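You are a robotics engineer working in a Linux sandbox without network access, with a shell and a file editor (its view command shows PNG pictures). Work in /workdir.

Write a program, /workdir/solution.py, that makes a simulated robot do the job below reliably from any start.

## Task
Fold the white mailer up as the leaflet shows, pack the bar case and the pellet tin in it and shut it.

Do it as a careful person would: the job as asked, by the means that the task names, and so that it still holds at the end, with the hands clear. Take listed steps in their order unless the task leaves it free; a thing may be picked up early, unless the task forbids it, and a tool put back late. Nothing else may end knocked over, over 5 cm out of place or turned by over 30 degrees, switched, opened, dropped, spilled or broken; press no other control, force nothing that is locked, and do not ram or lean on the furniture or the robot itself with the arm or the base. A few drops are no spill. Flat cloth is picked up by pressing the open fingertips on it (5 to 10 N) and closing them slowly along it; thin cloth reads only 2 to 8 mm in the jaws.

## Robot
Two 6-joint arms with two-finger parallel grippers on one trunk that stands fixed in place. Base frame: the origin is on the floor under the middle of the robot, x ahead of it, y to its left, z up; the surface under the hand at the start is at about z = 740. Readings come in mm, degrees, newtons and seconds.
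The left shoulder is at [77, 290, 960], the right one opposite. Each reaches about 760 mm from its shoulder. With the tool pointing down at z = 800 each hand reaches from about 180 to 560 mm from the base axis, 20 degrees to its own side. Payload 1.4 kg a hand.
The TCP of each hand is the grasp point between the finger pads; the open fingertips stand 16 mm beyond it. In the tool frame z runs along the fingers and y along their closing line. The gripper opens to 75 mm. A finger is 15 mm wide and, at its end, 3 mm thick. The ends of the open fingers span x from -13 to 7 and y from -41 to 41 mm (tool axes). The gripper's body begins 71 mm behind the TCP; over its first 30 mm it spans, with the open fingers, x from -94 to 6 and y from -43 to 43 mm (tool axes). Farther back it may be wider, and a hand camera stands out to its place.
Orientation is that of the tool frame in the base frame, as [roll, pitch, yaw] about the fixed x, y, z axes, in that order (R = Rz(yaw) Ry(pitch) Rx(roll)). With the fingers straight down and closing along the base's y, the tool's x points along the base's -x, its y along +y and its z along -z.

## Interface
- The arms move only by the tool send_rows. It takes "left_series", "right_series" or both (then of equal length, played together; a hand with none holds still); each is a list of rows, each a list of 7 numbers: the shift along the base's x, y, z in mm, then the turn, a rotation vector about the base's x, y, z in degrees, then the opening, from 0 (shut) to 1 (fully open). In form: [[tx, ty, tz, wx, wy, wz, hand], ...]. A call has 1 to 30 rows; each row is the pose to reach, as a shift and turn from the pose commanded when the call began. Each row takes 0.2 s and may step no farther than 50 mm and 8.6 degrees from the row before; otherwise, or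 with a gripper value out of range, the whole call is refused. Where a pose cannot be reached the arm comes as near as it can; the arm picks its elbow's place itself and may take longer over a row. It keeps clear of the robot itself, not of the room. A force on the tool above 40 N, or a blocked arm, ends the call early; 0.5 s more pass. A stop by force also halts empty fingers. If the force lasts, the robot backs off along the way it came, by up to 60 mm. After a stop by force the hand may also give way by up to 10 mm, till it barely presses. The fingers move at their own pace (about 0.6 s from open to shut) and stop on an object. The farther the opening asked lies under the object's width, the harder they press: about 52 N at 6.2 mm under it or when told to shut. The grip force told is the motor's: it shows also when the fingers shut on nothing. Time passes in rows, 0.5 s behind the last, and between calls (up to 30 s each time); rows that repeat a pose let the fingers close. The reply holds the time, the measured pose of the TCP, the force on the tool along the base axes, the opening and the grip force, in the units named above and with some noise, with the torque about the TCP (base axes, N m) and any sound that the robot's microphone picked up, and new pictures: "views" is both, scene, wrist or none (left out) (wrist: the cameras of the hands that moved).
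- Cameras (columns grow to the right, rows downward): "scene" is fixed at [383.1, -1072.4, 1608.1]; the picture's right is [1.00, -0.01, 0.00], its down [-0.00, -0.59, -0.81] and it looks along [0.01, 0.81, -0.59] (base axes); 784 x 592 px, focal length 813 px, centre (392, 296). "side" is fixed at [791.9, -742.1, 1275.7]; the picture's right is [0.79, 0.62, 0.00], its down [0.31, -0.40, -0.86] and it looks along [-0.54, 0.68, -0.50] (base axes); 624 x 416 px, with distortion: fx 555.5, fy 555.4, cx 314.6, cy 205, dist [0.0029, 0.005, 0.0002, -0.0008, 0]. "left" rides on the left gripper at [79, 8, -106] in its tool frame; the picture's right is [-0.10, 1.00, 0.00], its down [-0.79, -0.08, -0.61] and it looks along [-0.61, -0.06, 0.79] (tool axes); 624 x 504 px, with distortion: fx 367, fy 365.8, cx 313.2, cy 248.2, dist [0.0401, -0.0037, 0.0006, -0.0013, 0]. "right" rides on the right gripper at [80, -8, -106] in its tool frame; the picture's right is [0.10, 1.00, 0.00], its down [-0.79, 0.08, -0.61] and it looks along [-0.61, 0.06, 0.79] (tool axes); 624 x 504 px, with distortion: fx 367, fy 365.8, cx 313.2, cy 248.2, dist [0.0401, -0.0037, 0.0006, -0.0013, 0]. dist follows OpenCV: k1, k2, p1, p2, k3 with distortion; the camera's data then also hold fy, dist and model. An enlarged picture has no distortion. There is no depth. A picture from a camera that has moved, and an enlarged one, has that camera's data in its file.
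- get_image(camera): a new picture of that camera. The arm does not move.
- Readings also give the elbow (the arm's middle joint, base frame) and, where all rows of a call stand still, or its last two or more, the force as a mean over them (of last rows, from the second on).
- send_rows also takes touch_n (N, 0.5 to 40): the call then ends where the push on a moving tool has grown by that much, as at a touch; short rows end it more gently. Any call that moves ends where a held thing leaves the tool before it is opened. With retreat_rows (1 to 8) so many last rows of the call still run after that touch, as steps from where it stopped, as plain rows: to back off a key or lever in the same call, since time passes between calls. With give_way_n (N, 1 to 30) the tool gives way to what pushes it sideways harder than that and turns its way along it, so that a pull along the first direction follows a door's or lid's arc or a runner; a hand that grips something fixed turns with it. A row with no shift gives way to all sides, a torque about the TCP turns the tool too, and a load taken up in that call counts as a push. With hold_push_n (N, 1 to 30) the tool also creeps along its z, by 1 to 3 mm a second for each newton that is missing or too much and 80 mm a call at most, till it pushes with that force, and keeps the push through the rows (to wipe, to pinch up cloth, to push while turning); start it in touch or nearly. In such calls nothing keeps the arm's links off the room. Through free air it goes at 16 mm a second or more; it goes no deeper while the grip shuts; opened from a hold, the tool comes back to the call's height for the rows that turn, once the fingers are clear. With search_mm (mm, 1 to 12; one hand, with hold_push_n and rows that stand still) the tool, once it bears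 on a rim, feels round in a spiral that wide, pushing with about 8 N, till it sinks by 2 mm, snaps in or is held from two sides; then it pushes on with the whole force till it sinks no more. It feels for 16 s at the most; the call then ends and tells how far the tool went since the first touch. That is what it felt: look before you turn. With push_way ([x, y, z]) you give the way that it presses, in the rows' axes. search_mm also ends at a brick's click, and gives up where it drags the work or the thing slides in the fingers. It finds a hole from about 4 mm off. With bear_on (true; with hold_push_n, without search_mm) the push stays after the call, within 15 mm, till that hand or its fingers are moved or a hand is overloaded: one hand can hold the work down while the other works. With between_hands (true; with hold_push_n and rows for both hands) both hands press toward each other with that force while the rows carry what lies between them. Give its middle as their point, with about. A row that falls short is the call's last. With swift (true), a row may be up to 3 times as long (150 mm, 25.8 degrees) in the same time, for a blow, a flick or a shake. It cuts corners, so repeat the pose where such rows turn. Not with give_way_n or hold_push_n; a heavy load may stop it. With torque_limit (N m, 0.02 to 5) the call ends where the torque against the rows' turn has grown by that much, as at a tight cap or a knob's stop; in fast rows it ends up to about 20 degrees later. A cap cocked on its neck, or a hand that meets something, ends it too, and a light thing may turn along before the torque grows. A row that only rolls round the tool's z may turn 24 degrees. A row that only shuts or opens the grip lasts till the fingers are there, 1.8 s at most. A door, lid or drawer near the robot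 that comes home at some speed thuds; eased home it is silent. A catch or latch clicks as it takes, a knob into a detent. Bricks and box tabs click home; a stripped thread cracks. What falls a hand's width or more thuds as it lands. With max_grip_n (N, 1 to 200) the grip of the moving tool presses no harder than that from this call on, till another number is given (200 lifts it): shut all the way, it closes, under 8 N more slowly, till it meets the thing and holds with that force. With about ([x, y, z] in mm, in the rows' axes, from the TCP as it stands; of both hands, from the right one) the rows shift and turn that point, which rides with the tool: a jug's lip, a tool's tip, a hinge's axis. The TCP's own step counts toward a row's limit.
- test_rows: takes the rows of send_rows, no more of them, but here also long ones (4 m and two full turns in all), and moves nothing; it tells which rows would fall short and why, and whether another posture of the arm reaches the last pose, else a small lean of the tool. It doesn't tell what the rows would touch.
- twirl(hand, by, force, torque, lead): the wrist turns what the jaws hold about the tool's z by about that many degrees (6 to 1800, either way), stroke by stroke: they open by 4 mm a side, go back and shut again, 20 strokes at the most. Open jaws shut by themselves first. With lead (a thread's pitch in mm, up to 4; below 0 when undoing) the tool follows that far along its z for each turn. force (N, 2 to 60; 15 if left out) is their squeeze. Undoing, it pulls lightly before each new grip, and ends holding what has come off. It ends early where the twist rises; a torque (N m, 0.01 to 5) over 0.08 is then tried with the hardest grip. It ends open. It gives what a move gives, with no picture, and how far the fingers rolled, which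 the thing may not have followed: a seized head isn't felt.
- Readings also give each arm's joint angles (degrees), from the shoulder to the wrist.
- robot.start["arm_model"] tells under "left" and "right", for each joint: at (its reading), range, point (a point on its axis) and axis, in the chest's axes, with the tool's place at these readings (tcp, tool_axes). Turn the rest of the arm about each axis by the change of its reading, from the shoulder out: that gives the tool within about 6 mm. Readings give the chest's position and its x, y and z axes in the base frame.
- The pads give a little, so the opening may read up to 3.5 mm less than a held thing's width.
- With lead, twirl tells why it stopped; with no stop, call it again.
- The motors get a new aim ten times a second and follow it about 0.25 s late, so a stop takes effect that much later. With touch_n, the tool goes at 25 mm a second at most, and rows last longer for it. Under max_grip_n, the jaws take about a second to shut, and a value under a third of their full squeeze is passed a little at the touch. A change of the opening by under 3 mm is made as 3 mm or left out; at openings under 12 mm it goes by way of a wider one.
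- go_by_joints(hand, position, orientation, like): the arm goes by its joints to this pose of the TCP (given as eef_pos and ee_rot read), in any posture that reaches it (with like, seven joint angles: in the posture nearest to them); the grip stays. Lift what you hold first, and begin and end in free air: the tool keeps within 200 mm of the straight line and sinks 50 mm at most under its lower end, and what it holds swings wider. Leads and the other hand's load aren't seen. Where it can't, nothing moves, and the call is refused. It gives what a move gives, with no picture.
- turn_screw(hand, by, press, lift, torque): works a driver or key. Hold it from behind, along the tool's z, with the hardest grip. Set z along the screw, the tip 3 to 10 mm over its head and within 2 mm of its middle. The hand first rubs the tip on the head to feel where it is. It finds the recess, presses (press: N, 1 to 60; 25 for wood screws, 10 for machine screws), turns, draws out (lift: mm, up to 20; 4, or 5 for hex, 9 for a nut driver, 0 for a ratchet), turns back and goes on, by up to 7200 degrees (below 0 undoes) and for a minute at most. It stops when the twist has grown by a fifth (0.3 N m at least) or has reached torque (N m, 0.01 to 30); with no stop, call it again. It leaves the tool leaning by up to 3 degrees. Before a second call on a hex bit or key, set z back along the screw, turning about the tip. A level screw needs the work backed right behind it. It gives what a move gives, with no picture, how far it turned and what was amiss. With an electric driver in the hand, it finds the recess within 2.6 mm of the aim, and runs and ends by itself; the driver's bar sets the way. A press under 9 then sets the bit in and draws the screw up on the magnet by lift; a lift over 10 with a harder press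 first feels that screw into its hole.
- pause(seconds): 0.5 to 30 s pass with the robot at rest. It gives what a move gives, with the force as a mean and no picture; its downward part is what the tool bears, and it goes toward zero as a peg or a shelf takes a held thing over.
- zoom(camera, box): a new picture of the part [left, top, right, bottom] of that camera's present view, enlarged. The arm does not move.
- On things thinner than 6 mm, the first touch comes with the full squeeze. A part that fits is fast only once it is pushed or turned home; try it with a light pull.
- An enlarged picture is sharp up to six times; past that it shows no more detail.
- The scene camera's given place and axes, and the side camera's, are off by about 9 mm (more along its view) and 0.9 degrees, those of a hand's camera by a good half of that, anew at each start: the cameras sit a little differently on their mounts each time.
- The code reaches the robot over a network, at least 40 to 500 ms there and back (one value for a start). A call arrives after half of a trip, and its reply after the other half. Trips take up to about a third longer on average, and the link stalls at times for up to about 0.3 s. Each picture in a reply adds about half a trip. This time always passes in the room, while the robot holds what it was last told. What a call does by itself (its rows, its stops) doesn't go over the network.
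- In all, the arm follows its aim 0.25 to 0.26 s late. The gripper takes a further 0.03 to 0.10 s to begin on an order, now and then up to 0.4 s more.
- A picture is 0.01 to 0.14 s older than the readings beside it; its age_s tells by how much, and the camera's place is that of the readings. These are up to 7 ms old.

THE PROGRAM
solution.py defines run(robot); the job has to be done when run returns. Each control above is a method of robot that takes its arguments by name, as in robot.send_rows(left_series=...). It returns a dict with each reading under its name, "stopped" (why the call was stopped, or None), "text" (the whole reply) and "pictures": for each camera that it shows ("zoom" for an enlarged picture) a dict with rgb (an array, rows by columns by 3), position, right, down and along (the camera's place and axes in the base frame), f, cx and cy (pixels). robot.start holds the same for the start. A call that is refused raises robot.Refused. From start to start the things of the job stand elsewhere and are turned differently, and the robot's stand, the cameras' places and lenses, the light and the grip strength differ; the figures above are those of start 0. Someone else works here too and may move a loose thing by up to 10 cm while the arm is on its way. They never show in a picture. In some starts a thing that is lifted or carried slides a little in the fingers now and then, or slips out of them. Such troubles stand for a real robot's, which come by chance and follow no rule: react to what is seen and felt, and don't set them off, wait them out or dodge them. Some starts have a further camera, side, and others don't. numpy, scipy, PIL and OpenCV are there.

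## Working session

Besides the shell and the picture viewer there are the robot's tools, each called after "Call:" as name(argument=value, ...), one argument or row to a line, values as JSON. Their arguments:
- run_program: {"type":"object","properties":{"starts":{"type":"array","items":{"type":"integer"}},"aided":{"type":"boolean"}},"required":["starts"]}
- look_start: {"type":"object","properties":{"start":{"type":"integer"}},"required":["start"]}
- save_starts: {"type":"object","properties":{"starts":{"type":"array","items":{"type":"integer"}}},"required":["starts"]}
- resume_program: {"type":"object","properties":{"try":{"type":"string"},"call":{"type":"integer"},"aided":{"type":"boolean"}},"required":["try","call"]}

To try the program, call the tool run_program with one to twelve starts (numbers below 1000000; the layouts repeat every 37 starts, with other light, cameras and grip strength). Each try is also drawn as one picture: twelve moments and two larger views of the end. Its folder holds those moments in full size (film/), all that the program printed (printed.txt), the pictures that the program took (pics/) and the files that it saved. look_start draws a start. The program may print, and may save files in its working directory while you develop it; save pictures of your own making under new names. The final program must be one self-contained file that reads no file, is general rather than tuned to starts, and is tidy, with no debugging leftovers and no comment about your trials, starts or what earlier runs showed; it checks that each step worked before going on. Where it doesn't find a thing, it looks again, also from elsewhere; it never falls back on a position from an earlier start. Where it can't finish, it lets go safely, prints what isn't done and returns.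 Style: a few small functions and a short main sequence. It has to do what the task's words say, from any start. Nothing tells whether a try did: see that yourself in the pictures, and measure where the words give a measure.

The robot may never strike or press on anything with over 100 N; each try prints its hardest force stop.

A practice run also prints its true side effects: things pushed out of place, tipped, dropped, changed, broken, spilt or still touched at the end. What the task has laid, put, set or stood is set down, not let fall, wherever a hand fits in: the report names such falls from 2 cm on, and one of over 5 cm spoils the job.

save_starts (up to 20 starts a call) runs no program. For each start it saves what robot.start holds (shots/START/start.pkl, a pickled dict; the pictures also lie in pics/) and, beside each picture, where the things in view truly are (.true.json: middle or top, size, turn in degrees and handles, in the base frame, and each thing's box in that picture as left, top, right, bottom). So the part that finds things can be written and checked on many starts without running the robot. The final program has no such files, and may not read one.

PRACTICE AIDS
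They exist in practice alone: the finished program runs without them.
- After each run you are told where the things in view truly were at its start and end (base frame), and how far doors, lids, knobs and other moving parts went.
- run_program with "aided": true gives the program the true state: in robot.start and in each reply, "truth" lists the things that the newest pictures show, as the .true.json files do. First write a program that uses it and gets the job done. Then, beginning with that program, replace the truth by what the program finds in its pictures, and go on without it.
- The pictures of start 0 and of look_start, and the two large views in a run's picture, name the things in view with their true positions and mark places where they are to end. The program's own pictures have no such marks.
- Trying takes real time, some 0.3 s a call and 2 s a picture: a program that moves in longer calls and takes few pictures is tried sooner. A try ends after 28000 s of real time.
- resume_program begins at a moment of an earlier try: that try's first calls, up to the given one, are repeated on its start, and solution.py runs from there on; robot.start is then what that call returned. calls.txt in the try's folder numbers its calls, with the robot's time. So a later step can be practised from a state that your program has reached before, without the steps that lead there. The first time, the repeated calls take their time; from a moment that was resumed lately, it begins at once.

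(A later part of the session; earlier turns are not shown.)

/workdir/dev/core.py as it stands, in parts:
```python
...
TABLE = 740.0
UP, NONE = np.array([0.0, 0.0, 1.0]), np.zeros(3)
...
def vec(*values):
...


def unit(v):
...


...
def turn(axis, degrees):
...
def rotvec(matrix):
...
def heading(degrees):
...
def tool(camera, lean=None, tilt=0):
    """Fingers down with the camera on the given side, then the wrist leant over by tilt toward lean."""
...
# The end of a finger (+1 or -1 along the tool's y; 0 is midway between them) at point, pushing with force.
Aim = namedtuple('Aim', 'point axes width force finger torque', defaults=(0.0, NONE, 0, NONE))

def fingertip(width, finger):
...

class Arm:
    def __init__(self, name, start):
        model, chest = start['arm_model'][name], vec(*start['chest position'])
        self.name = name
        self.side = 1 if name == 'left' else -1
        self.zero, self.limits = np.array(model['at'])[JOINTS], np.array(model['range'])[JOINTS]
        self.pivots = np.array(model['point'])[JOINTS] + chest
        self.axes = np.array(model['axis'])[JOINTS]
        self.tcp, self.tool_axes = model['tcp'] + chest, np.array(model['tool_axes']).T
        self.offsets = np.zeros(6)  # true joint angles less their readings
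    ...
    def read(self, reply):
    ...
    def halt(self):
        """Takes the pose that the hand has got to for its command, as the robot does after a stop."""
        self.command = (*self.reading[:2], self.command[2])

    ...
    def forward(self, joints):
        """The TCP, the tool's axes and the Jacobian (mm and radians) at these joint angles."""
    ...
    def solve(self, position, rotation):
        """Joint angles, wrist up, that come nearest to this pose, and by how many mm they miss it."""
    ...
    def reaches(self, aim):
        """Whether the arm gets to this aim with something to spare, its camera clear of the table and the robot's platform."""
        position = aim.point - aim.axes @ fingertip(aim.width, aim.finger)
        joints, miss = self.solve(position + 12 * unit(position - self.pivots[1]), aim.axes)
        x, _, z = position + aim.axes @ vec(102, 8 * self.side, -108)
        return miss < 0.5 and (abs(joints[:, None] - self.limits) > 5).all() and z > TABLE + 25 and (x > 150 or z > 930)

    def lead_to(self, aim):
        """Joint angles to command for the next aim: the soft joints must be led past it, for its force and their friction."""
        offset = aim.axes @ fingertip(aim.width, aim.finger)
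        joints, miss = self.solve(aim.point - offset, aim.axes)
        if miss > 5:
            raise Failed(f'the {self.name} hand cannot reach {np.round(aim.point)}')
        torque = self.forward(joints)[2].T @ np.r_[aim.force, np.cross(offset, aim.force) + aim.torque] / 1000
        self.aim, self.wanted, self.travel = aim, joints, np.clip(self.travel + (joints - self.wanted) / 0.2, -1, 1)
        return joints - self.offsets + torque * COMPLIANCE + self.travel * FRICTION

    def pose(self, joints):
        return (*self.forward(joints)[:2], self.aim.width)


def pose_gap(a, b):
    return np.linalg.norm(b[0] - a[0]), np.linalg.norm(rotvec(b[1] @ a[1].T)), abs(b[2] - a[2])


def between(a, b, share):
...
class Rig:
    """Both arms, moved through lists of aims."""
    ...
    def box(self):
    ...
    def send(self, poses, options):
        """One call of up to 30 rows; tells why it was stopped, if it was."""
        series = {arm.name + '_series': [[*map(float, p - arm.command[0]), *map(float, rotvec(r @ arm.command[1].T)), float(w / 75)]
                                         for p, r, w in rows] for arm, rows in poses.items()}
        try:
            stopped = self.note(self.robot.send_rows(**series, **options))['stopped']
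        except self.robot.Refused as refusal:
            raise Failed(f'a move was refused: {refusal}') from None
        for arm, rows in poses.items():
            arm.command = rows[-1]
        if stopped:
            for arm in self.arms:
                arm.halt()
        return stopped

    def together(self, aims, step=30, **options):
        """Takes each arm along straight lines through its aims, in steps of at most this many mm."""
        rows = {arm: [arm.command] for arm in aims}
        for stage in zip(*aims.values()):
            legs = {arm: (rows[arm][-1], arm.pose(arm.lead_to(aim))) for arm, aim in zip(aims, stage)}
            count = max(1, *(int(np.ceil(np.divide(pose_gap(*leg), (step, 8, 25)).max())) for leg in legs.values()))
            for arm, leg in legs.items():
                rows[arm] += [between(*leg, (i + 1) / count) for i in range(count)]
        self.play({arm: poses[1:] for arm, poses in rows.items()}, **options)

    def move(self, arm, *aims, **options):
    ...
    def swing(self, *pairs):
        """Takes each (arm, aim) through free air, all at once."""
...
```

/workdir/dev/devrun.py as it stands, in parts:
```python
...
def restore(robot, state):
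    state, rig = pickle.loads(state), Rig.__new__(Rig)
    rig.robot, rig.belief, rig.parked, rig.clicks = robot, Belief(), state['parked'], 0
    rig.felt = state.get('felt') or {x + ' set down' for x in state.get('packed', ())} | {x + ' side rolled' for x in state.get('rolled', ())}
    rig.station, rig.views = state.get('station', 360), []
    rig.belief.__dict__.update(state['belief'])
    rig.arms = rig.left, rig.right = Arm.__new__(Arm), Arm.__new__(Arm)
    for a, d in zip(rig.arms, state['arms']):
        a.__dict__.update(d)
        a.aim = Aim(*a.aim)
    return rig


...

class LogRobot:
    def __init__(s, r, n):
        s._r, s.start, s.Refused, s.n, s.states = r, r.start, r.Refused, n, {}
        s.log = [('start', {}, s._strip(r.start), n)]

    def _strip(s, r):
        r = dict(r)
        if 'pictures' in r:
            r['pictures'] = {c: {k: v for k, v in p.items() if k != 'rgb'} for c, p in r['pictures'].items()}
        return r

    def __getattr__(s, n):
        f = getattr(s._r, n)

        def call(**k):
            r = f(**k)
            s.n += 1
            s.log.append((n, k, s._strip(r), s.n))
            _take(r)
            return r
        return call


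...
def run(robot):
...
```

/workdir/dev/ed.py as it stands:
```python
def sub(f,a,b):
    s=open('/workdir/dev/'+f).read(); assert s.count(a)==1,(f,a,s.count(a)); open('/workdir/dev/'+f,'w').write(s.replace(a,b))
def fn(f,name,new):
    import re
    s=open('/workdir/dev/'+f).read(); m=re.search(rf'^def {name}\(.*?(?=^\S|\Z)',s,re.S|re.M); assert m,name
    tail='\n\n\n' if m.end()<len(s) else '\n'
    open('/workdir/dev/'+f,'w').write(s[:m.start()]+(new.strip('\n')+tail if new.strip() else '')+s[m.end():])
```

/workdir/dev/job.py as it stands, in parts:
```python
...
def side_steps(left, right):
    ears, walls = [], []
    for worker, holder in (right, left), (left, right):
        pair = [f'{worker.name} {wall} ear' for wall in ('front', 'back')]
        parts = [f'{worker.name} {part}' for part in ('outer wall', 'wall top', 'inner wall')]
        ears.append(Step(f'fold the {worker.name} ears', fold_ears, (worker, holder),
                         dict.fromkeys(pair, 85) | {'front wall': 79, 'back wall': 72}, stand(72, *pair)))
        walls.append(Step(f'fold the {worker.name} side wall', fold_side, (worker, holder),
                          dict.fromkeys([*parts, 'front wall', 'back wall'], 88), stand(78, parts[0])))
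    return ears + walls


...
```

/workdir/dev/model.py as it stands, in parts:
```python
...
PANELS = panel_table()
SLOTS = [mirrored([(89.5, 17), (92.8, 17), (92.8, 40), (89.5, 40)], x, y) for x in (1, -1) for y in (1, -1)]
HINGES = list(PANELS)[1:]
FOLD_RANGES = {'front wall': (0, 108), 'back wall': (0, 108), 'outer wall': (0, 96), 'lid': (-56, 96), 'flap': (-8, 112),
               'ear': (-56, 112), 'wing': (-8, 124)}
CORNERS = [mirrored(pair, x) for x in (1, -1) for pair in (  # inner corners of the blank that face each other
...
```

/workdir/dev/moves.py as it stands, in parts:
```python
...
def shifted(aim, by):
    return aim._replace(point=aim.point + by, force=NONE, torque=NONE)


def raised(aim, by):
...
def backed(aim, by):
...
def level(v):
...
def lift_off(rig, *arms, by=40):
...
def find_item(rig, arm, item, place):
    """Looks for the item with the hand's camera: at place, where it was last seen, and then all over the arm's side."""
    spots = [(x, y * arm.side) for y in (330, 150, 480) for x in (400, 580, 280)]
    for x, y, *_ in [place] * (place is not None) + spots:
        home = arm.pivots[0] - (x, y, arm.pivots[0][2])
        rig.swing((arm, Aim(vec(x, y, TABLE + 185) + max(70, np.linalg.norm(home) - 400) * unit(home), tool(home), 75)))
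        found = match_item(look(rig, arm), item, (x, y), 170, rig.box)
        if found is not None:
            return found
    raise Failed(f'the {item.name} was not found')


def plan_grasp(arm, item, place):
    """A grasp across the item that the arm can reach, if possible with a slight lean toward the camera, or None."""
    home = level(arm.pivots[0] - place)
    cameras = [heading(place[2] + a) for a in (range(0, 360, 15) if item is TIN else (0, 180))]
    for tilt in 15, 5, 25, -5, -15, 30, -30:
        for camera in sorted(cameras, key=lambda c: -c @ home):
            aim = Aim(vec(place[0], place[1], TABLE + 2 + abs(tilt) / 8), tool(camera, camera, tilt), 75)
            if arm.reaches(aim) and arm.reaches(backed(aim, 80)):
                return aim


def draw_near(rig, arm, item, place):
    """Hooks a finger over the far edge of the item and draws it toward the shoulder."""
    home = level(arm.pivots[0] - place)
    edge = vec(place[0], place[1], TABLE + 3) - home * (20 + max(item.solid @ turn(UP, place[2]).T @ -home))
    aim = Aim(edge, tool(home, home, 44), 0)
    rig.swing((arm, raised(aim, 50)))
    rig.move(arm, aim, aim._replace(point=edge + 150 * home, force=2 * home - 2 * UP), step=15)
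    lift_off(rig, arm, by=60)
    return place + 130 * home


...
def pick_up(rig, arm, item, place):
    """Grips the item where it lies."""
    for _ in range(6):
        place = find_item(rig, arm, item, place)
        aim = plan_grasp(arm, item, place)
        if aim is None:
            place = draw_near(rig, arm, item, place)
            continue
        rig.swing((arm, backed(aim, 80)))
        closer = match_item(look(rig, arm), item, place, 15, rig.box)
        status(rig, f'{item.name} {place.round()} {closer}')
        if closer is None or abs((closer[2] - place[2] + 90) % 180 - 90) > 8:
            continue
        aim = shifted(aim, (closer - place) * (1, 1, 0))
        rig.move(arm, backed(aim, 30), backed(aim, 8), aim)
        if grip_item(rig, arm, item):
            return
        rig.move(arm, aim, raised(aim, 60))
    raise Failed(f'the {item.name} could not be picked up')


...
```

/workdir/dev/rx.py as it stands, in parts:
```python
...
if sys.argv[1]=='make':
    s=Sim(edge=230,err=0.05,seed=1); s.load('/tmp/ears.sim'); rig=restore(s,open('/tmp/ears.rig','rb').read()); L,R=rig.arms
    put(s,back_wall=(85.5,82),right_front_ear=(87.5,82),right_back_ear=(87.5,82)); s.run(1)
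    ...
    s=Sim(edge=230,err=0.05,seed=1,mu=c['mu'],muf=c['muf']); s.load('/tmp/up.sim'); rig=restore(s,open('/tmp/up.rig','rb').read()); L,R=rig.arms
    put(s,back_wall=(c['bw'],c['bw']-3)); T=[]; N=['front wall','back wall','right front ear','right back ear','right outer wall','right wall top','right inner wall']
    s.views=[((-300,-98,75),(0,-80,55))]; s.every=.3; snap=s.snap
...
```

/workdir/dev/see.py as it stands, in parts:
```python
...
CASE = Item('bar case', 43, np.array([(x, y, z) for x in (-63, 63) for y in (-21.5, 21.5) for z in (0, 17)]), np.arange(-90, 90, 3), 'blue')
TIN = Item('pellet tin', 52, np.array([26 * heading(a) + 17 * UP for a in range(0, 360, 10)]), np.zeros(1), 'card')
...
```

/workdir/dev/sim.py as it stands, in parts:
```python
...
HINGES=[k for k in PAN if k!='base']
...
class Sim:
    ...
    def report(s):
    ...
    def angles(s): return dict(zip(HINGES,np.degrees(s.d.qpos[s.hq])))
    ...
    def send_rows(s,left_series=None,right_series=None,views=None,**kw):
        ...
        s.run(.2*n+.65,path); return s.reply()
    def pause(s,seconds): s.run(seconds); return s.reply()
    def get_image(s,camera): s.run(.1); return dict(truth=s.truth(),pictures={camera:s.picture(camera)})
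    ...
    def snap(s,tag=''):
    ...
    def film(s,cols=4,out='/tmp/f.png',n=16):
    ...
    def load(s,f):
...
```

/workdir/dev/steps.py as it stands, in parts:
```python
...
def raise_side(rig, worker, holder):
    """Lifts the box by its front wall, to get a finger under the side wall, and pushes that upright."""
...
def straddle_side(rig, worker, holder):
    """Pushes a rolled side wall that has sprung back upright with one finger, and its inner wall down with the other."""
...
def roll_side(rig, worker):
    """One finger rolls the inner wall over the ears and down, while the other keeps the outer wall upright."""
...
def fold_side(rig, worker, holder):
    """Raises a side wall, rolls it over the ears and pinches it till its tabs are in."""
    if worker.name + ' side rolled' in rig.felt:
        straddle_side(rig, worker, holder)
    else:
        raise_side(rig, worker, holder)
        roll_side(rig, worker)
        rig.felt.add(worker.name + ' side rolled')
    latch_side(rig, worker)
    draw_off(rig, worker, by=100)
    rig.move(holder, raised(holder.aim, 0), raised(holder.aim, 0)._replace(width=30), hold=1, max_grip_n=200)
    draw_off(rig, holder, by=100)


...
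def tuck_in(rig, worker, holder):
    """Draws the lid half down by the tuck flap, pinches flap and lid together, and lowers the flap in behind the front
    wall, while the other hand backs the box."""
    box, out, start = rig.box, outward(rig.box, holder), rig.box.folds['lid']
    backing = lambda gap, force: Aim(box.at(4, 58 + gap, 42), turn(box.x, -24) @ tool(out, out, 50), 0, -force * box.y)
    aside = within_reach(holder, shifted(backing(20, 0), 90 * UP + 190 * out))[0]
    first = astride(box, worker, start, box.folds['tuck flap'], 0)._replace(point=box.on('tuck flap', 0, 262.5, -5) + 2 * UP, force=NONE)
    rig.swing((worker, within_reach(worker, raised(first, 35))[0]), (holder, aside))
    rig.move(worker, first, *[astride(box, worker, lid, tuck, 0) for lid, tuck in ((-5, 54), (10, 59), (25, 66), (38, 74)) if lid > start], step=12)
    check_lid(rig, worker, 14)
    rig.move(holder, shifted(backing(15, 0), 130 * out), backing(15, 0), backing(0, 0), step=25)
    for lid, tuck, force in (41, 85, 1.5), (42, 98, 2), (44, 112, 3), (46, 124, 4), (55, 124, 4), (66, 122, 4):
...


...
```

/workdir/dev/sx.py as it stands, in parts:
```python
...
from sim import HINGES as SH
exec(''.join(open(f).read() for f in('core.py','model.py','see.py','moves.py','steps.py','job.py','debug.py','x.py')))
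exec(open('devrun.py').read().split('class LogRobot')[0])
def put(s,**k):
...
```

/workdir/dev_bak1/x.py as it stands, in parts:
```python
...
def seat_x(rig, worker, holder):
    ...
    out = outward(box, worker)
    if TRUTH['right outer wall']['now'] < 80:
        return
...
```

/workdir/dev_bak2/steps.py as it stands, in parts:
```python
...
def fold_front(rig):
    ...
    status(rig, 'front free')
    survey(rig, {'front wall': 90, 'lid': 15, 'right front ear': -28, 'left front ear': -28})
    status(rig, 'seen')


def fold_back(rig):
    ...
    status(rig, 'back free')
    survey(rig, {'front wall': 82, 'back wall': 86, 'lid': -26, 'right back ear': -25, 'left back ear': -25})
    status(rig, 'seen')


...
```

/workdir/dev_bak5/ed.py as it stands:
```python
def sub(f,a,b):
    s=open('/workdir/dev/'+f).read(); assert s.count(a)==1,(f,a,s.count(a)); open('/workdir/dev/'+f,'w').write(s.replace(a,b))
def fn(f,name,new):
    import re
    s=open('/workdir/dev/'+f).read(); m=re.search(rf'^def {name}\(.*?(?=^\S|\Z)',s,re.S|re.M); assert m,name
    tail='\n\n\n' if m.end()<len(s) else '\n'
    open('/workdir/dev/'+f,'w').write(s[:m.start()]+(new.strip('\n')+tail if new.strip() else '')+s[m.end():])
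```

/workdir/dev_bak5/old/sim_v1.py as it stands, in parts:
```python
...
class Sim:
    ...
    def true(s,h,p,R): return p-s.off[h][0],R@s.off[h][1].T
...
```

```bash
cd /workdir/dev; export OMP_NUM_THREADS=1; python3 - <<'E'
from ed import *
sub('core.py',"self.command = (*self.reading[:2], self.command[2])","self.command = (*self.reading[:2], self.width if self.command[2] else 0)")
E
cat > qx.py <<'E'
"""qx.py 'cases' : second attempts at a side wall in the replica"""
import sys,time,itertools
from sim import *
import sim
from sim import HINGES as SH
exec(''.join(open(f).read() for f in('core.py','model.py','see.py','moves.py','steps.py','job.py','debug.py','x.py')))
exec(open('devrun.py').read().split('class LogRobot')[0])
def put(s,**k):
    for n,(a,rest) in k.items():
        i=SH.index(n.replace('_',' ')); s.d.qpos[s.hq[i]]=np.radians(a); s.m.qpos_spring[s.hq[i]]=np.radians(rest); s.tmax[i]=max(s.tmax[i],abs(rest)/.55+8)
def grid(**k): return [dict(zip(k,v)) for v in itertools.product(*k.values())]
N=['right front ear','right back ear','right outer wall','right wall top','right inner wall']
for case in eval(sys.argv[1]):
    c=dict(f=(49,52,20),muf=.55,trace=0)|case
    s=Sim(edge=230,err=0.05,seed=1,muf=c['muf']); s.load('/tmp/ears.sim'); rig=restore(s,open('/tmp/ears.rig','rb').read()); L,R=rig.arms
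    put(s,back_wall=(86,83),right_front_ear=(88,84),right_back_ear=(88,84),**{n.replace(' ','_'):(a,a) for n,a in zip(N[2:],c['f'])}); s.run(1)
    for n,a in s.angles().items(): rig.belief.values[3+HINGES.index(n)]=a
    T=[]; s.views=[((-300,-98,75),(0,-80,55))]; status=lambda rig,tag,*a:(T.append(f"{tag} {np.round([s.angles()[n] for n in N]).astype(int)}"),s.snap(tag) if c['trace'] else 0)
    rig.felt.add('right side rolled'); out='ok'; right_back_wall=lambda *a:None
    if c['trace']: s.every=.6
    try: fold_side(rig,R,L)
    except Failed as e: out=f'FAIL {e}'
    if c['trace']: s.film(4,n=16)
    print(case,out,'latched' if 'right' in s.latched else 'NOT',*T[:3],T[-1],*s.report(),flush=True)
E
(python3 qx.py "grid(f=[(49,52,20),(49,52,50),(45,25,10)])" > /tmp/a.txt &
python3 qx.py "grid(f=[(49,53,29),(48,68,35),(45,38,14)])" > /tmp/b.txt; wait); cat /tmp/a.txt /tmp/b.txt | cut -c1-330
```

```text
  ~ heard: click, click
{'f': (49, 52, 20)} ok latched straddled [85 84 60 60 24] up [90 90 89 73 64] pinched [90 90 89 87 93] opened [90 90 89 89 90] ('hands', (16, 221.0, 'left j5', 'right j5'))
  ~ heard: click, click
{'f': (49, 52, 50)} ok latched straddled [85 84 58 52 50] up [89 89 88 72 69] pinched [90 90 89 87 93] opened [90 90 89 89 90] ('hands', (16, 221.4, 'left j5', 'right j5'))
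{'f': (45, 25, 10)} ok NOT straddled [84 84 54 25 10] up [89 89 86 32 14] pinched [86 85 63 36 28] opened [85 85 49 46 27] right finger 2 x right inner wall right rail x right inner wall ('hands', (17, 221.4, 'left j5', 'right j5'))
  ~ heard: click, click
{'f': (49, 53, 29)} ok latched straddled [85 84 59 55 30] up [90 90 89 74 63] pinched [90 90 89 88 93] opened [90 90 89 89 90] ('hands', (16, 221.0, 'left j5', 'right j5'))
  ~ heard: click, click
{'f': (48, 68, 35)} ok latched straddled [85 84 57 68 35] up [89 89 88 76 64] pinched [90 90 89 87 94] opened [90 90 89 89 90] ('hands', (17, 221.4, 'left j5', 'right j5'))
{'f': (45, 38, 14)} ok NOT straddled [84 84 54 38 14] up [89 88 83 36 14] pinched [86 84 61 39 31] opened [83 85 47 51 24] right finger 2 x right inner wall right rail x right inner wall ('hands', (17, 221.2, 'left j5', 'right j5'))
```

```bash
cd /workdir/dev; export OMP_NUM_THREADS=1; python3 - <<'E'
from ed import *
sub('steps.py',"""    if worker.name + ' side rolled' in rig.felt:
        straddle_side(rig, worker, holder)
    else:
        raise_side(rig, worker, holder)
        roll_side(rig, worker)
        rig.felt.add(worker.name + ' side rolled')
""","""    outer, top, inner = (rig.box.folds[f'{worker.name} {part}'] for part in SIDE_PARTS)
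    if outer > 30 and top + inner > 60:
        straddle_side(rig, worker, holder)
    else:
        raise_side(rig, worker, holder)
        roll_side(rig, worker)
""")
sub('job.py',"for part in ('outer wall', 'wall top', 'inner wall')]","for part in SIDE_PARTS]")
sub('model.py',"HINGES = list(PANELS)[1:]\n","HINGES = list(PANELS)[1:]\nSIDE_PARTS = 'outer wall', 'wall top', 'inner wall'\n")
import pickle,numpy as np
L=pickle.load(open('/workdir/runs/032_start22/log.pkl','rb'))[0]
for n,k,r,c in L:
    if 29<c<42:
        print(c,n,[a[0]+str(len(k[a])) for a in k if 'series' in a],*([f"{np.round(r['right_eef_pos'])} {np.round(r['right_ee_rot'])} j{np.round(r['right_joint angles'])} F{np.round(r['right_ft_force'])}"] if 'right_eef_pos' in r else []), [l[:230] for l in r['text'].split('\n') if 'short' in l or 'reach' in l or 'clear' in l])
E
```

```text
30 get_image [] []
31 send_rows ['r13'] [ 326. -319.  941.] [-179.   -1.  177.] j[ -4.  10.   0. 103.  68.  91.  -1.] F[0. 1. 0.] []
32 get_image [] []
33 send_rows ['r4'] [ 455. -317.  940.] [-179.   -1.  178.] j[-2. 41.  0. 58. 82. 91. -0.] F[-3.  1. -0.] []
34 get_image [] []
35 send_rows ['r7'] [ 206. -319.  942.] [-179.   -1.  174.] j[ -6. -16.   0. 127.  70.  91.  -0.] F[ 1.  1. -0.] []
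36 get_image [] []
37 send_rows ['r10'] [ 204. -325.  857.] [-176.   11.  122.] j[-10. -20.   0. 149.  47. 101.  48.] F[0. 1. 0.] ["right hand out of reach, approached as far as the arm can: row 7 (row 7: the arm would meet the robot's body; short by 3.0 mm and 2.0 degrees)"]
38 send_rows ['r3'] [ 204. -325.  857.] [-176.   11.  122.] j[-10. -20.   0. 149.  47. 101.  48.] F[0. 0. 0.] ["right hand out of reach, approached as far as the arm can: row 1 (row 1: the arm would meet the robot's body; short by 13.0 mm and 8.0 degrees)"]
39 send_rows ['l2'] [ 204. -325.  857.] [-176.   11.  122.] j[-10. -20.   0. 149.  47. 101.  48.] F[ 1.  0. -0.] []
40 send_rows ['r2'] [ 204. -325.  857.] [-176.   11.  122.] j[-10. -20.   0. 149.  47. 101.  48.] F[ 0. -1.  0.] []
41 get_image [] []
```

View /workdir/runs/032_start22/film.png

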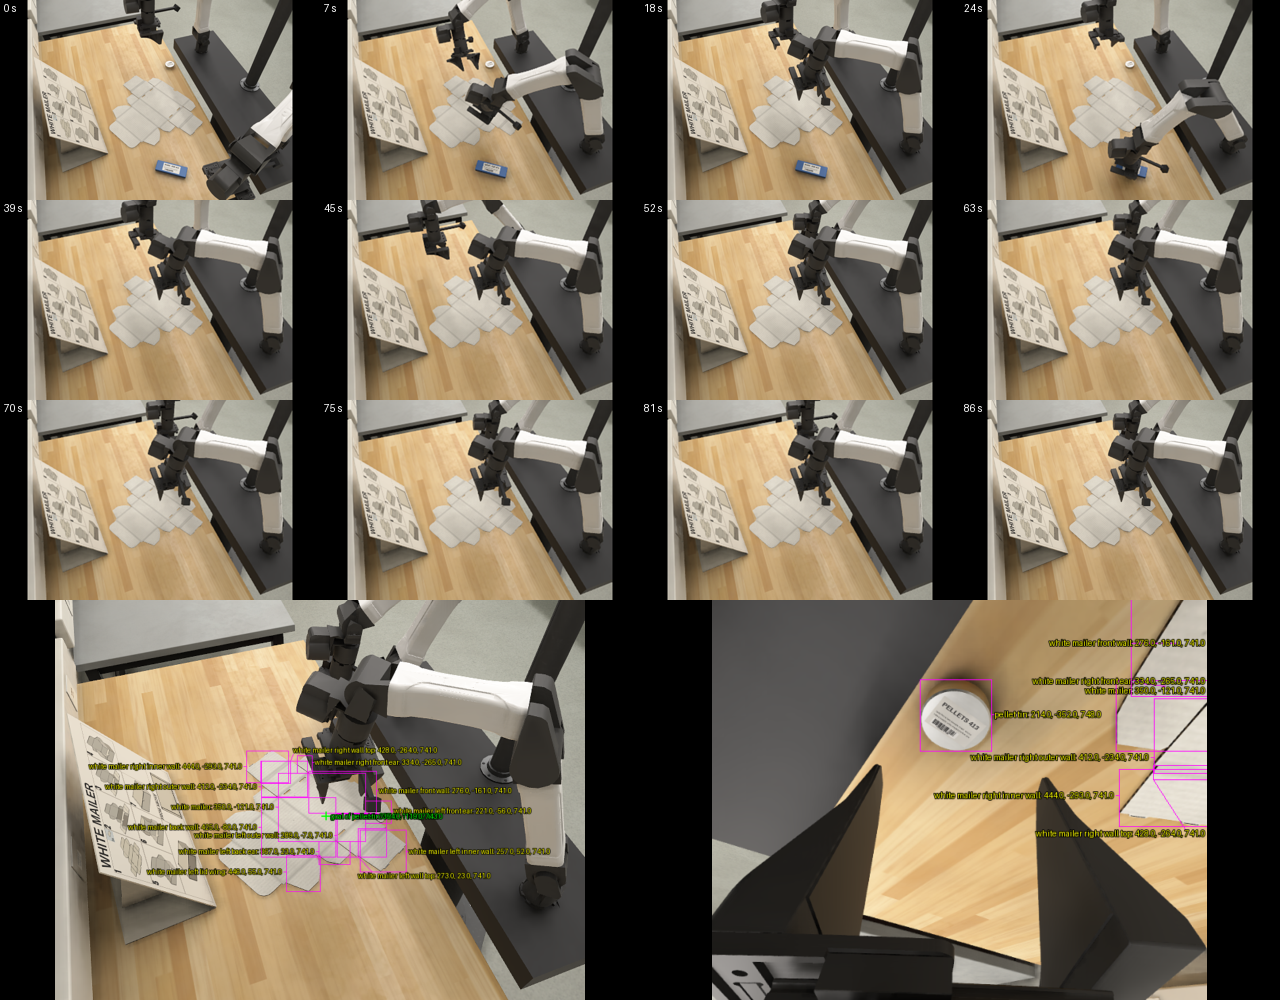

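```bash
cd /workdir; grep -l "test_rows" runs/*/calls.txt 2>/dev/null | head -3; grep -h "test_rows" runs/*/calls.txt | head -3 | cut -c1-300; python3 - <<'E'
import json,glob,numpy as np
rows=[]
for s in range(37):
    f=glob.glob(f'/workdir/shots/{s}/pics/*scene*.true.json')
    if not f: continue
    T=json.load(open(f[0])); T=T if isinstance(T,list) else T.get('things',T)
    d={t['name']:t for t in T}
    g=lambda n:(f"{d[n]['centre'][0]:.0f},{d[n]['centre'][1]:.0f}"+(f",{d[n]['yaw']:.0f}" if n!='pellet tin' else '')) if n in d else '-'
    rows.append(f"{s}: M{g('white mailer')} C{g('bar case')} T{g('pellet tin')}")
print('\n'.join(' | '.join(rows[i:i+3]) for i in range(0,len(rows),3)))
import pickle
m=pickle.load(open('/workdir/shots/24/start.pkl','rb'))['arm_model']['right']; print(m['range'])
E
```

```text
runs/004_start0/calls.txt
40 60.7 s test_rows
0: M317,-29,-44 C300,367,-77 T401,-360 | 1: M446,-101,-36 C391,205,-145 T405,-374 | 2: M392,-37,-101 C518,257,-82 T383,-373
3: M483,-65,2 C363,310,138 T533,-338 | 4: M445,-132,-118 C571,193,-64 T498,-456 | 5: M391,-150,-172 C364,141,-75 T284,-482
6: M381,-90,-152 C241,170,152 T352,-415 | 7: M409,101,-136 C244,333,-136 T288,-140 | 8: M457,-141,-122 C524,249,125 T541,-434
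9: M399,31,-97 C554,251,-100 T410,-388 | 10: M324,-133,-20 C345,254,-24 T258,-318 | 11: M395,51,-20 C361,461,179 T345,-191
12: M402,-111,-140 C490,208,85 T456,-500 | 13: M324,10,-97 C430,322,-153 T478,-222 | 14: M428,92,-49 C429,391,-119 T350,-211
15: M428,60,-149 C562,292,-57 T343,-308 | 16: M393,46,-103 C326,329,161 T318,-239 | 17: M378,28,-102 C416,371,-145 T482,-300
18: M421,50,-91 C316,280,22 T334,-201 | 19: M430,81,-96 C541,414,45 T376,-247 | 20: M466,47,158 C419,293,-116 T518,-259
21: M433,8,160 C526,309,-174 T272,-395 | 22: M350,-121,-62 C424,221,146 T214,-352 | 23: M411,-41,-59 C463,256,-31 T497,-313
24: M345,-67,-90 C478,192,-89 T399,-358 | 25: M407,-8,-83 C676,225,100 T322,-237 | 26: M379,64,-99 C326,379,152 T451,-179
27: M425,-40,-76 C513,325,32 T498,-349 | 28: M326,132,-59 C354,422,-17 T266,-173 | 29: M295,-10,-87 C456,367,36 T430,-239
30: M458,61,-119 C624,416,-138 T681,-180 | 31: M340,-176,-5 C277,290,70 T487,-362 | 32: M377,-52,52 C637,322,-12 T435,-285
33: M386,22,144 C343,277,143 T352,-340 | 34: M403,5,-106 C349,300,93 T272,-298 | 35: M405,5,168 C276,263,-176 T465,-329
36: M343,-28,25 C480,289,-110 T451,-184
[[-148.0, 173.0], [-88.0, 118.0], [0.0, 0.0], [2.0, 175.0], [-88.0, 88.0], [2.0, 178.0], [-118.0, 118.0]]
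```

```bash
cd /workdir/dev; cat > x.py <<'E'


def probe(rig):
    arm = rig.right
    for n, (x, y, cam, tilt) in enumerate([(214, -352, 120, 15), (214, -352, 105, 15), (214, -352, 90, 15), (214, -352, 75, 15), (214, -352, 90, 0), (214, -352, -90, 15), (214, -352, -100, 0), (240, -170, 90, 15), (240, -170, -110, 15), (250, -320, 150, 5), (280, -320, 180, 15), (400, -320, 180, 15)]):
        aim = Aim(vec(x, y, TABLE + 4), tool(heading(cam), heading(cam), tilt), 75)
        rows = []
        for a in backed(aim, 80), aim:
            p = a.point - a.axes @ fingertip(75, 0)
            rows.append([*map(float, p - arm.command[0]), *map(float, rotvec(a.axes @ arm.command[1].T)), 1.0])
        r = rig.robot.test_rows(right_series=rows)
        print((x, y, cam, tilt), arm.reaches(aim), arm.reaches(backed(aim, 80)), arm.solve(p, aim.axes)[0].round(), r['text'][:330])
        if n in (0, 11):
            print({k: v for k, v in r.items() if k != 'text' and k != 'truth'})
E
python3 mk.py 'probe'; echo > x.py
```

```text
(no output)
```

Call:
run_program(
  starts=[22],
  aided=true,
)

```text
start 22: the program ran to its end; ended at 1 s after 12 calls; force stops 0; side effects: none; picture: runs/033_start22/film.png
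truly, at the start (base frame, mm): white mailer middle [350.0, -121.0, 741.0], turned -62.0 degrees; bar case middle [424.0, 221.0, 748.0], turned 146.0 degrees; white mailer inside top [354.0, -119.0, 743.0], turned -62.0 degrees; pellet tin middle [214.0, -352.0, 748.0], turned -1.0 degrees; white mailer right front ear middle [334.0, -265.0, 741.0], turned to -0.0 degrees (shut 90.0, open 0.0); white mailer right outer wall middle [412.0, -234.0, 741.0], turned to -0.0 degrees (shut 90.0, open 0.0); white mailer right wall top middle [428.0, -264.0, 741.0], turned to 0.0 degrees (shut 90.0, open 0.0); white mailer right inner wall middle [444.0, -293.0, 741.0], turned to 0.0 degrees (shut 90.0, open 0.0); white mailer front wall middle [276.0, -161.0, 741.0], turned to 0.0 degrees (shut 90.0, open 0.0); white mailer right back ear middle [480.0, -186.0, 741.0], turned to 0.0 degrees (shut 90.0, open 0.0); white mailer back wall middle [425.0, -80.0, 741.0], turned to -0.0 degrees (shut 90.0, open 0.0); white mailer left front ear middle [221.0, -56.0, 741.0], turned to -0.0 degrees (shut 90.0, open 0.0); white mailer left outer wall middle [289.0, -7.0, 741.0], turned to -0.0 degrees (shut 90.0, open 0.0); white mailer right lid wing middle [550.0, -137.0, 741.0], turned to 0.0 degrees (shut 90.0, open 0.0); white mailer left inner wall middle [257.0, 52.0, 741.0], turned to 0.0 degrees (shut 90.0, open 0.0); white mailer lid middle [498.0, -41.0, 741.0], turned to -0.0 degrees (shut 90.0, open 0.0)
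truly, at the end (base frame, mm): white mailer middle [350.0, -121.0, 741.0], turned -62.0 degrees; bar case middle [424.0, 221.0, 748.0], turned 146.0 degrees; white mailer inside top [354.0, -119.0, 743.0], turned -62.0 degrees; pellet tin middle [214.0, -352.0, 748.0], turned -1.0 degrees; white mailer right front ear middle [334.0, -265.0, 741.0], turned to -0.0 degrees (shut 90.0, open 0.0); white mailer right outer wall middle [412.0, -234.0, 741.0], turned to -0.0 degrees (shut 90.0, open 0.0); white mailer right wall top middle [428.0, -264.0, 741.0], turned to 0.0 degrees (shut 90.0, open 0.0); white mailer right inner wall middle [444.0, -293.0, 741.0], turned to 0.0 degrees (shut 90.0, open 0.0); white mailer front wall middle [276.0, -161.0, 741.0], turned to 0.0 degrees (shut 90.0, open 0.0); white mailer right back ear middle [480.0, -186.0, 741.0], turned to 0.0 degrees (shut 90.0, open 0.0); white mailer back wall middle [425.0, -80.0, 741.0], turned to -0.0 degrees (shut 90.0, open 0.0); white mailer left front ear middle [221.0, -56.0, 741.0], turned to -0.0 degrees (shut 90.0, open 0.0); white mailer left outer wall middle [289.0, -7.0, 741.0], turned to -0.0 degrees (shut 90.0, open 0.0); white mailer right lid wing middle [550.0, -137.0, 741.0], turned to 0.0 degrees (shut 90.0, open 0.0); white mailer left inner wall middle [257.0, 52.0, 741.0], turned to 0.0 degrees (shut 90.0, open 0.0); white mailer lid middle [498.0, -41.0, 741.0], turned to -0.0 degrees (shut 90.0, open 0.0)
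truly, parts that move: white mailer right front ear turns from 90 (shut) to 0 (open) degrees: -0 at the start, -0 to -0 on the way, -0 at the end; white mailer right outer wall turns from 90 (shut) to 0 (open) degrees: -0 at the start, -0 to -0 on the way, -0 at the end; white mailer right wall top turns from 90 (shut) to 0 (open) degrees: 0 at the start, 0 to 0 on the way, 0 at the end; white mailer right inner wall turns from 90 (shut) to 0 (open) degrees: 0 at the start, 0 to 0 on the way, 0 at the end; white mailer front wall turns from 90 (shut) to 0 (open) degrees: 0 at the start, 0 to 0 on the way, 0 at the end; white mailer right back ear turns from 90 (shut) to 0 (open) degrees: 0 at the start, 0 to 0 on the way, 0 at the end; white mailer back wall turns from 90 (shut) to 0 (open) degrees: -0 at the start, -0 to -0 on the way, -0 at the end; white mailer left front ear turns from 90 (shut) to 0 (open) degrees: -0 at the start, -0 to -0 on the way, -0 at the end
es about the base axes)
(214, -352, 90, 15) True True [-17.   2. 162.  12. 104.  72.] right hand would fall short: row 2 (row 2: the arm would meet the robot's body; short by 81.0 mm and 0.0 degrees; no clear posture reaches the last pose from here; it does with the tool turned by [0.0, 14.0, -4.0] degrees about the base axes)
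(214, -352, 75, 15) True True [-17.   3. 160.  16. 105.  88.] right hand would fall short: row 2 (row 2: the arm would meet the robot's body; short by 70.0 mm and 0.0 degrees; no clear posture reaches the last pose from here; it does with the tool turned by [7.0, 28.0, -8.0] degrees about the base axes)
(214, -352, 90, 0) True True [-32.   9. 156.  15.  90.  58.] right hand would fall short: row 2 (row 2: the arm would meet the robot's body; short by 75.0 mm and 0.0 degrees; no clear posture reaches the last pose from here; it does with the tool turned by [0.0, 15.0, 0.0] degrees about the base axes)
(214, -352, -90, 15) True False [ -20.    5.  158.   22.   76. -111.] right hand would fall short: row 2 (row 2: the arm would meet the robot's body; short by 80.0 mm and 0.0 degrees; no clear posture reaches the last pose from here; it does with the tool turned by [0.0, 14.0, 4.0] degrees about the base axes)
(214, -352, -100, 0) True True [ -3.   5. 161.  14.  90. -83.] right hand would fall short: row 2 (row 2: the arm would meet the robot's body; short by 76.0 mm and 0.0 degrees; no clear posture reaches the last pose from here; it does with the tool turned by [3.0, 15.0, 0.0] degrees about the base axes)
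(240, -170, 90, 15) False False [ 37.  16. 143.  30. 102. 118.] right hand would fall short: row 1, 2 (row 1: joint 6 at its end (1 is at the shoulder); short by 23.0 mm and 9.0 degrees; no clear posture reaches the last pose from here; it does with the tool turned by [11.0, 10.0, -3.0] degrees about the base axes)
(240, -170, -110, 15) True True [ 35.  11. 151.   5.  82. -34.] every row is in reach
(250, -320, 150, 5) False True [ -9.  13. 149.  13.  92.  21.] every row is in reach
(280, -320, 180, 15) False False [ -5.  10. 152.   2.  89.  -5.] right hand would fall short: row 2 (row 2: the arm would meet the robot's body; short by 24.0 mm and 0.0 degrees; no clear posture reaches the last pose from here; it does with the tool turned by [-10.0, 11.0, -3.0] degrees about the base axes)
(400, -320, 180, 15) True True [ -3.  29. 123.  13.  89.  -3.] every row is in reach
{'stopped': None, 'every row is in reach': '', 'pictures': {}}
```

```bash
cd /workdir/dev; export OMP_NUM_THREADS=1; python3 - <<'E'
from ed import *
sub('core.py','''        """Whether the arm gets to this aim with something to spare, its camera clear of the table and the robot's platform."""
        position = aim.point - aim.axes @ fingertip(aim.width, aim.finger)
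''','''        """Whether the arm gets to this aim with something to spare, not folded tight, its camera clear of the table and
        of the robot's platform."""
        position = tcp_of(aim)
''')
sub('core.py',"        return miss < 0.5 and (abs(joints[:, None] - self.limits) > 5).all() and z > TABLE + 25 and (x > 150 or z > 930)",
"        return miss < 0.5 and (abs(joints[:, None] - self.limits) > 5).all() and joints[2] < 146 and z > TABLE + 25 and (x > 150 or z > 930)")
sub('core.py','''class Arm:
''','''def tcp_of(aim):
    return aim.point - aim.axes @ fingertip(aim.width, aim.finger)


class Arm:
''')
sub('core.py','''        offset = aim.axes @ fingertip(aim.width, aim.finger)
        joints, miss = self.solve(aim.point - offset, aim.axes)
''','''        joints, miss = self.solve(tcp_of(aim), aim.axes)
''')
sub('core.py',"np.r_[aim.force, np.cross(offset, aim.force) + aim.torque]","np.r_[aim.force, np.cross(aim.point - tcp_of(aim), aim.force)]")
sub('core.py',"'point axes width force finger torque', defaults=(0.0, NONE, 0, NONE))","'point axes width force finger', defaults=(0.0, NONE, 0))")
sub('moves.py',"force=NONE, torque=NONE)","force=NONE)")
sub('core.py','''        return (*self.forward(joints)[:2], self.aim.width)
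''','''        return (*self.forward(joints)[:2], self.aim.width)

    def series(self, poses):
        """These poses as an argument for send_rows."""
        position, rotation, _ = self.command
        return {self.name + '_series': [[*map(float, p - position), *map(float, rotvec(r @ rotation.T)), float(w / 75)] for p, r, w in poses]}
''')
sub('core.py','''        series = {arm.name + '_series': [[*map(float, p - arm.command[0]), *map(float, rotvec(r @ arm.command[1].T)), float(w / 75)]
                                         for p, r, w in rows] for arm, rows in poses.items()}
''','''        series = {name: rows for arm in poses for name, rows in arm.series(poses[arm]).items()}
''')
sub('core.py','''    def together(self''','''    def allows(self, arm, *aims):
        """Whether the arm can go through these aims, by its own model and by the robot's word."""
        poses = [(tcp_of(aim), aim.axes, aim.width) for aim in aims]
        return all(map(arm.reaches, aims)) and 'fall short' not in self.robot.test_rows(**arm.series(poses))['text']

    def together(self''')
sub('moves.py',"def plan_grasp(arm, item, place):","def plan_grasp(rig, arm, item, place):")
sub('moves.py',"            if arm.reaches(aim) and arm.reaches(backed(aim, 80)):","            if rig.allows(arm, backed(aim, 80), aim):")
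sub('moves.py',"plan_grasp(arm, item, place)\n","plan_grasp(rig, arm, item, place)\n")
fn('moves.py','draw_near','''def bring_within_reach(rig, arm, item, place):
    """Hooks a finger behind the item and draws it toward the shoulder, or away from it if it lies too near."""
    home = level(arm.pivots[0] - place)
    far = (arm.pivots[0] - place) @ home > 350
    way, axes = (home, tool(home, home, 44)) if far else (-home, tool(arm.side * np.cross(UP, home), -home, 35))
    edge = vec(place[0], place[1], TABLE + 3) - way * (20 + max(item.solid @ turn(UP, place[2]).T @ -way))
    aim = Aim(edge, axes, 0)
    rig.swing((arm, raised(aim, 50)))
    rig.move(arm, aim, aim._replace(point=edge + 150 * way, force=2 * way - 2 * UP), step=15)
    lift_off(rig, arm, by=60)
    return place + 130 * way
''')
sub('moves.py',"place = draw_near(","place = bring_within_reach(")
sub('sim.py',"    def pause(s,seconds)","    def test_rows(s,**k): return dict(text='every row is in reach')\n    def pause(s,seconds)")
sub('devrun.py',"a.aim = Aim(*a.aim)","a.aim = Aim(*a.aim[:5])")
E
grep -n "torque" *.py | grep -v "^sim\|^x[0-9]\|^t[0-9]" | cut -c1-160
cat > pg.py <<'E'
import pickle,json,glob
exec(''.join(open(f).read() for f in('core.py','model.py','see.py','moves.py','steps.py','job.py')))
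class Rb:
    start=pickle.load(open('/workdir/shots/24/start.pkl','rb'))
    def test_rows(s,**k): return dict(text='')
rig=Rig(Rb())
def show(arm,item,p):
    a=plan_grasp(rig,arm,item,vec(*p))
    if a is None: return 'NONE'
    cam=level(a.axes[:,0]); return f"{np.degrees(np.arctan2(cam[1],cam[0])):.0f}/{np.degrees(np.arcsin(-a.axes[:,2]@cam)):.0f}"
out=[]
for s in range(37):
    T=json.load(open(glob.glob(f'/workdir/shots/{s}/pics/*scene*.true.json')[0])); T=T if isinstance(T,list) else T.get('things',T); d={t['name']:t for t in T}
    out.append(f"{s}: "+' '.join(show(arm,it,(*d[it.name]['centre'][:2],d[it.name]['yaw'])) for arm,it in((rig.left,CASE),(rig.right,TIN))))
print(' | '.join(out))
for x in 190,210,230,250,270:
    print(x,'tin',[show(rig.right,TIN,(x,y,0)) for y in(-150,-300,-450)],'case',[show(rig.left,CASE,(x,300,a)) for a in(0,30,60,90,120,150)])
for arm,p in (rig.left,vec(215,300,90)),(rig.left,vec(215,170,90)),(rig.right,vec(215,-420,90)):
    home=level(arm.pivots[0]-p); aim=Aim(vec(p[0],p[1],743)+42*home,tool(arm.side*np.cross(UP,home),-home,35)); print([arm.reaches(a) for a in(raised(aim,50),aim,shifted(aim,-150*home))],arm.solve(tcp_of(aim),aim.axes)[0].round())
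E
python3 pg.py
```

```text
core.py:152:        torque = self.forward(joints)[2].T @ np.r_[aim.force, np.cross(aim.point - tcp_of(aim), aim.force)] / 1000
core.py:154:        return joints - self.offsets + torque * COMPLIANCE + self.travel * FRICTION
cp.py:8:            F,T=np.array(r[h+'_ft_force']),np.array(r[h+'_torque'])*1000
flat.py:55:            out.append(dict(h=h,q=np.array(last[h+'_joint angles'])[JOINTS],tip=tip,R=Rt,e=e,w=x[3:],cnt=cnt,F=last[h+'_ft_force'],T=last[h+'_torque'
0: -77/15 170/15 | 1: -145/15 162/15 | 2: 98/15 166/15 | 3: 138/15 -179/15 | 4: 116/15 153/15 | 5: 105/15 143/15 | 6: 152/-5 158/15 | 7: -136/-5 -141/15 | 8: 125/15 169/15 | 9: -100/15 161/15 | 10: 156/15 175/-5 | 11: 179/15 -162/15 | 12: 85/15 151/15 | 13: -153/15 -165/15 | 14: -119/15 -156/15 | 15: 123/15 -177/15 | 16: 161/15 -162/15 | 17: -145/15 176/15 | 18: -158/15 -167/15 | 19: -135/15 -176/15 | 20: -116/15 -177/15 | 21: -174/15 103/15 | 22: 146/15 149/-15 | 23: 149/15 -176/15 | 24: 91/15 176/15 | 25: NONE -164/15 | 26: 152/15 -158/15 | 27: -148/15 172/15 | 28: 163/15 -136/15 | 29: -144/15 -164/15 | 30: -138/25 NONE | 31: -110/5 172/15 | 32: 168/25 -173/15 | 33: 143/15 170/15 | 34: 93/15 177/5 | 35: -176/5 179/15 | 36: -110/15 -169/15
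190 tin ['-120/-5', '180/-30', '105/-5'] case ['180/-30', '-150/-30', '-120/-30', 'NONE', '120/-30', '150/-30']
210 tin ['-30/15', '-150/-15', '30/15'] case ['180/-30', '-150/-30', '-120/-15', '90/-30', '120/-15', '150/-15']
230 tin ['-60/15', '-150/-5', '60/15'] case ['180/-15', '-150/-15', '-120/-15', '90/-30', '120/-15', '150/-5']
250 tin ['-120/15', '180/-5', '120/15'] case ['180/-5', '-150/-5', '-120/-5', '90/-30', '120/-5', '150/-5']
270 tin ['-135/15', '180/5', '135/15'] case ['180/5', '-150/5', '-120/5', '90/25', '120/5', '150/5']
[np.True_, np.True_, np.True_] [-11.  32. 137.  45.  97.  81.]
[np.True_, np.True_, np.True_] [ 31.  38. 125.  52.  95.  82.]
[np.True_, np.True_, np.True_] [-47.  37. 127.  51.  96.  82.]
```

```bash
cd /workdir/dev; export OMP_NUM_THREADS=1; python3 - <<'E'
from ed import *
sub('moves.py',"""        home = arm.pivots[0] - (x, y, arm.pivots[0][2])
        rig.swing((arm, Aim(vec(x, y, TABLE + 185) + max(70, np.linalg.norm(home) - 400) * unit(home), tool(home), 75)))
""","""        shoulder = vec(*arm.pivots[0][:2], TABLE + 185)
        out = vec(x, y, TABLE + 185) - shoulder
        rig.swing((arm, Aim(shoulder + np.clip(np.linalg.norm(out) - 70, 150, 400) * unit(out), tool(-out), 75)))
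""")
E
(python3 rt.py ears y '9..17' > /tmp/a.txt 2>&1 &
python3 rt.py '350,-121,-62' z 'rig.station=None;rig.parked={};0..8' > /tmp/b.txt 2>&1; wait); tail -12 /tmp/a.txt | cut -c1-250; grep -i "trying\|fail\|error" /tmp/a.txt /tmp/b.txt; tail -3 /tmp/b.txt | cut -c1-250
```

```text
pinched: at363,4,-89 BW88 lid-8 LLW180 @b-0,31,10,0 @p3,-17,10 | L -57,65,118 e -6,-1,1 F 6,2,-2 w3
let go: at363,4,-88 BW84 lid-19 LLW102 @b0,31,10,0 @p2,-17,10 | L -132,44,156 e -1,1,1 F -1,2,1
seen: box 364,3,-89 FW82 BW85 lid-19 TF56 RFE80 RBE81 RLW99 ROW88 RWT72 RIW85 LFE80 LBE81 LLW98 LOW88 LWT71 LIW84 | at363,4,-89 LLW99 @b-0,31,10,0 @p3,-17,10
lid: BW90 lid32 TF78 | L -187,78,131 e -1,0,-1 F -1,4,1 | R 1,-51,136 e 1,0,1 F 2,-5,-3 w68
lid: at363,4,-88 lid34 TF92 @b0,30,10,0 @p2,-17,10 | L 5,57,43 e 1,-1,1 F -0,-6,0 | R 1,-48,123 e 1,4,1 F 1,-3,-4 w64
lid: TF102 | R 1,-43,114 e 1,3,2 F 1,-2,-4 w58
lid: lid36 TF115 | R 1,-36,105 e 1,3,3 F 1,-1,-4 w50
lid: lid44 | R 2,-40,95 e 2,-8,-1 F 1,2,-4 w49
lid: BW89 lid55 | R 2,-43,80 e 2,-7,-2 F 1,3,-4 w48
lid: BW87 lid68 | L 5,59,43 e 1,1,1 F -0,-7,0 | R 2,-43,61 e 2,-4,-3 F -0,5,-6 w48
lid: at362,4,-88 BW90 lid92 TF88 @b0,31,10,0 @p2,-16,10 | L -187,80,135 e -1,2,3 F -1,2,1 | R 3,-7,63 e 3,-1,-1 F -2,5,-16 w54
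seen: box 362,3,-88 FW82 BW89 lid81 TF87 RFE80 RBE82 RLW99 ROW88 RWT72 RIW84 LFE80 LBE82 LLW98 LOW89 LWT71 LIW84 | at362,3,-88 lid88 TF91 @b-1,31,10,0 @p1,-16,10
/tmp/b.txt:SyntaxError: invalid syntax
    rig.station=None(rig)
               ^
SyntaxError: invalid syntax
```

```bash
cd /workdir/dev; export OMP_NUM_THREADS=1; python3 mk.py '0..17' && rm -rf ../dev_bak5 && cp -r /workdir/dev /workdir/dev_bak5
```

```text
(no output)
```

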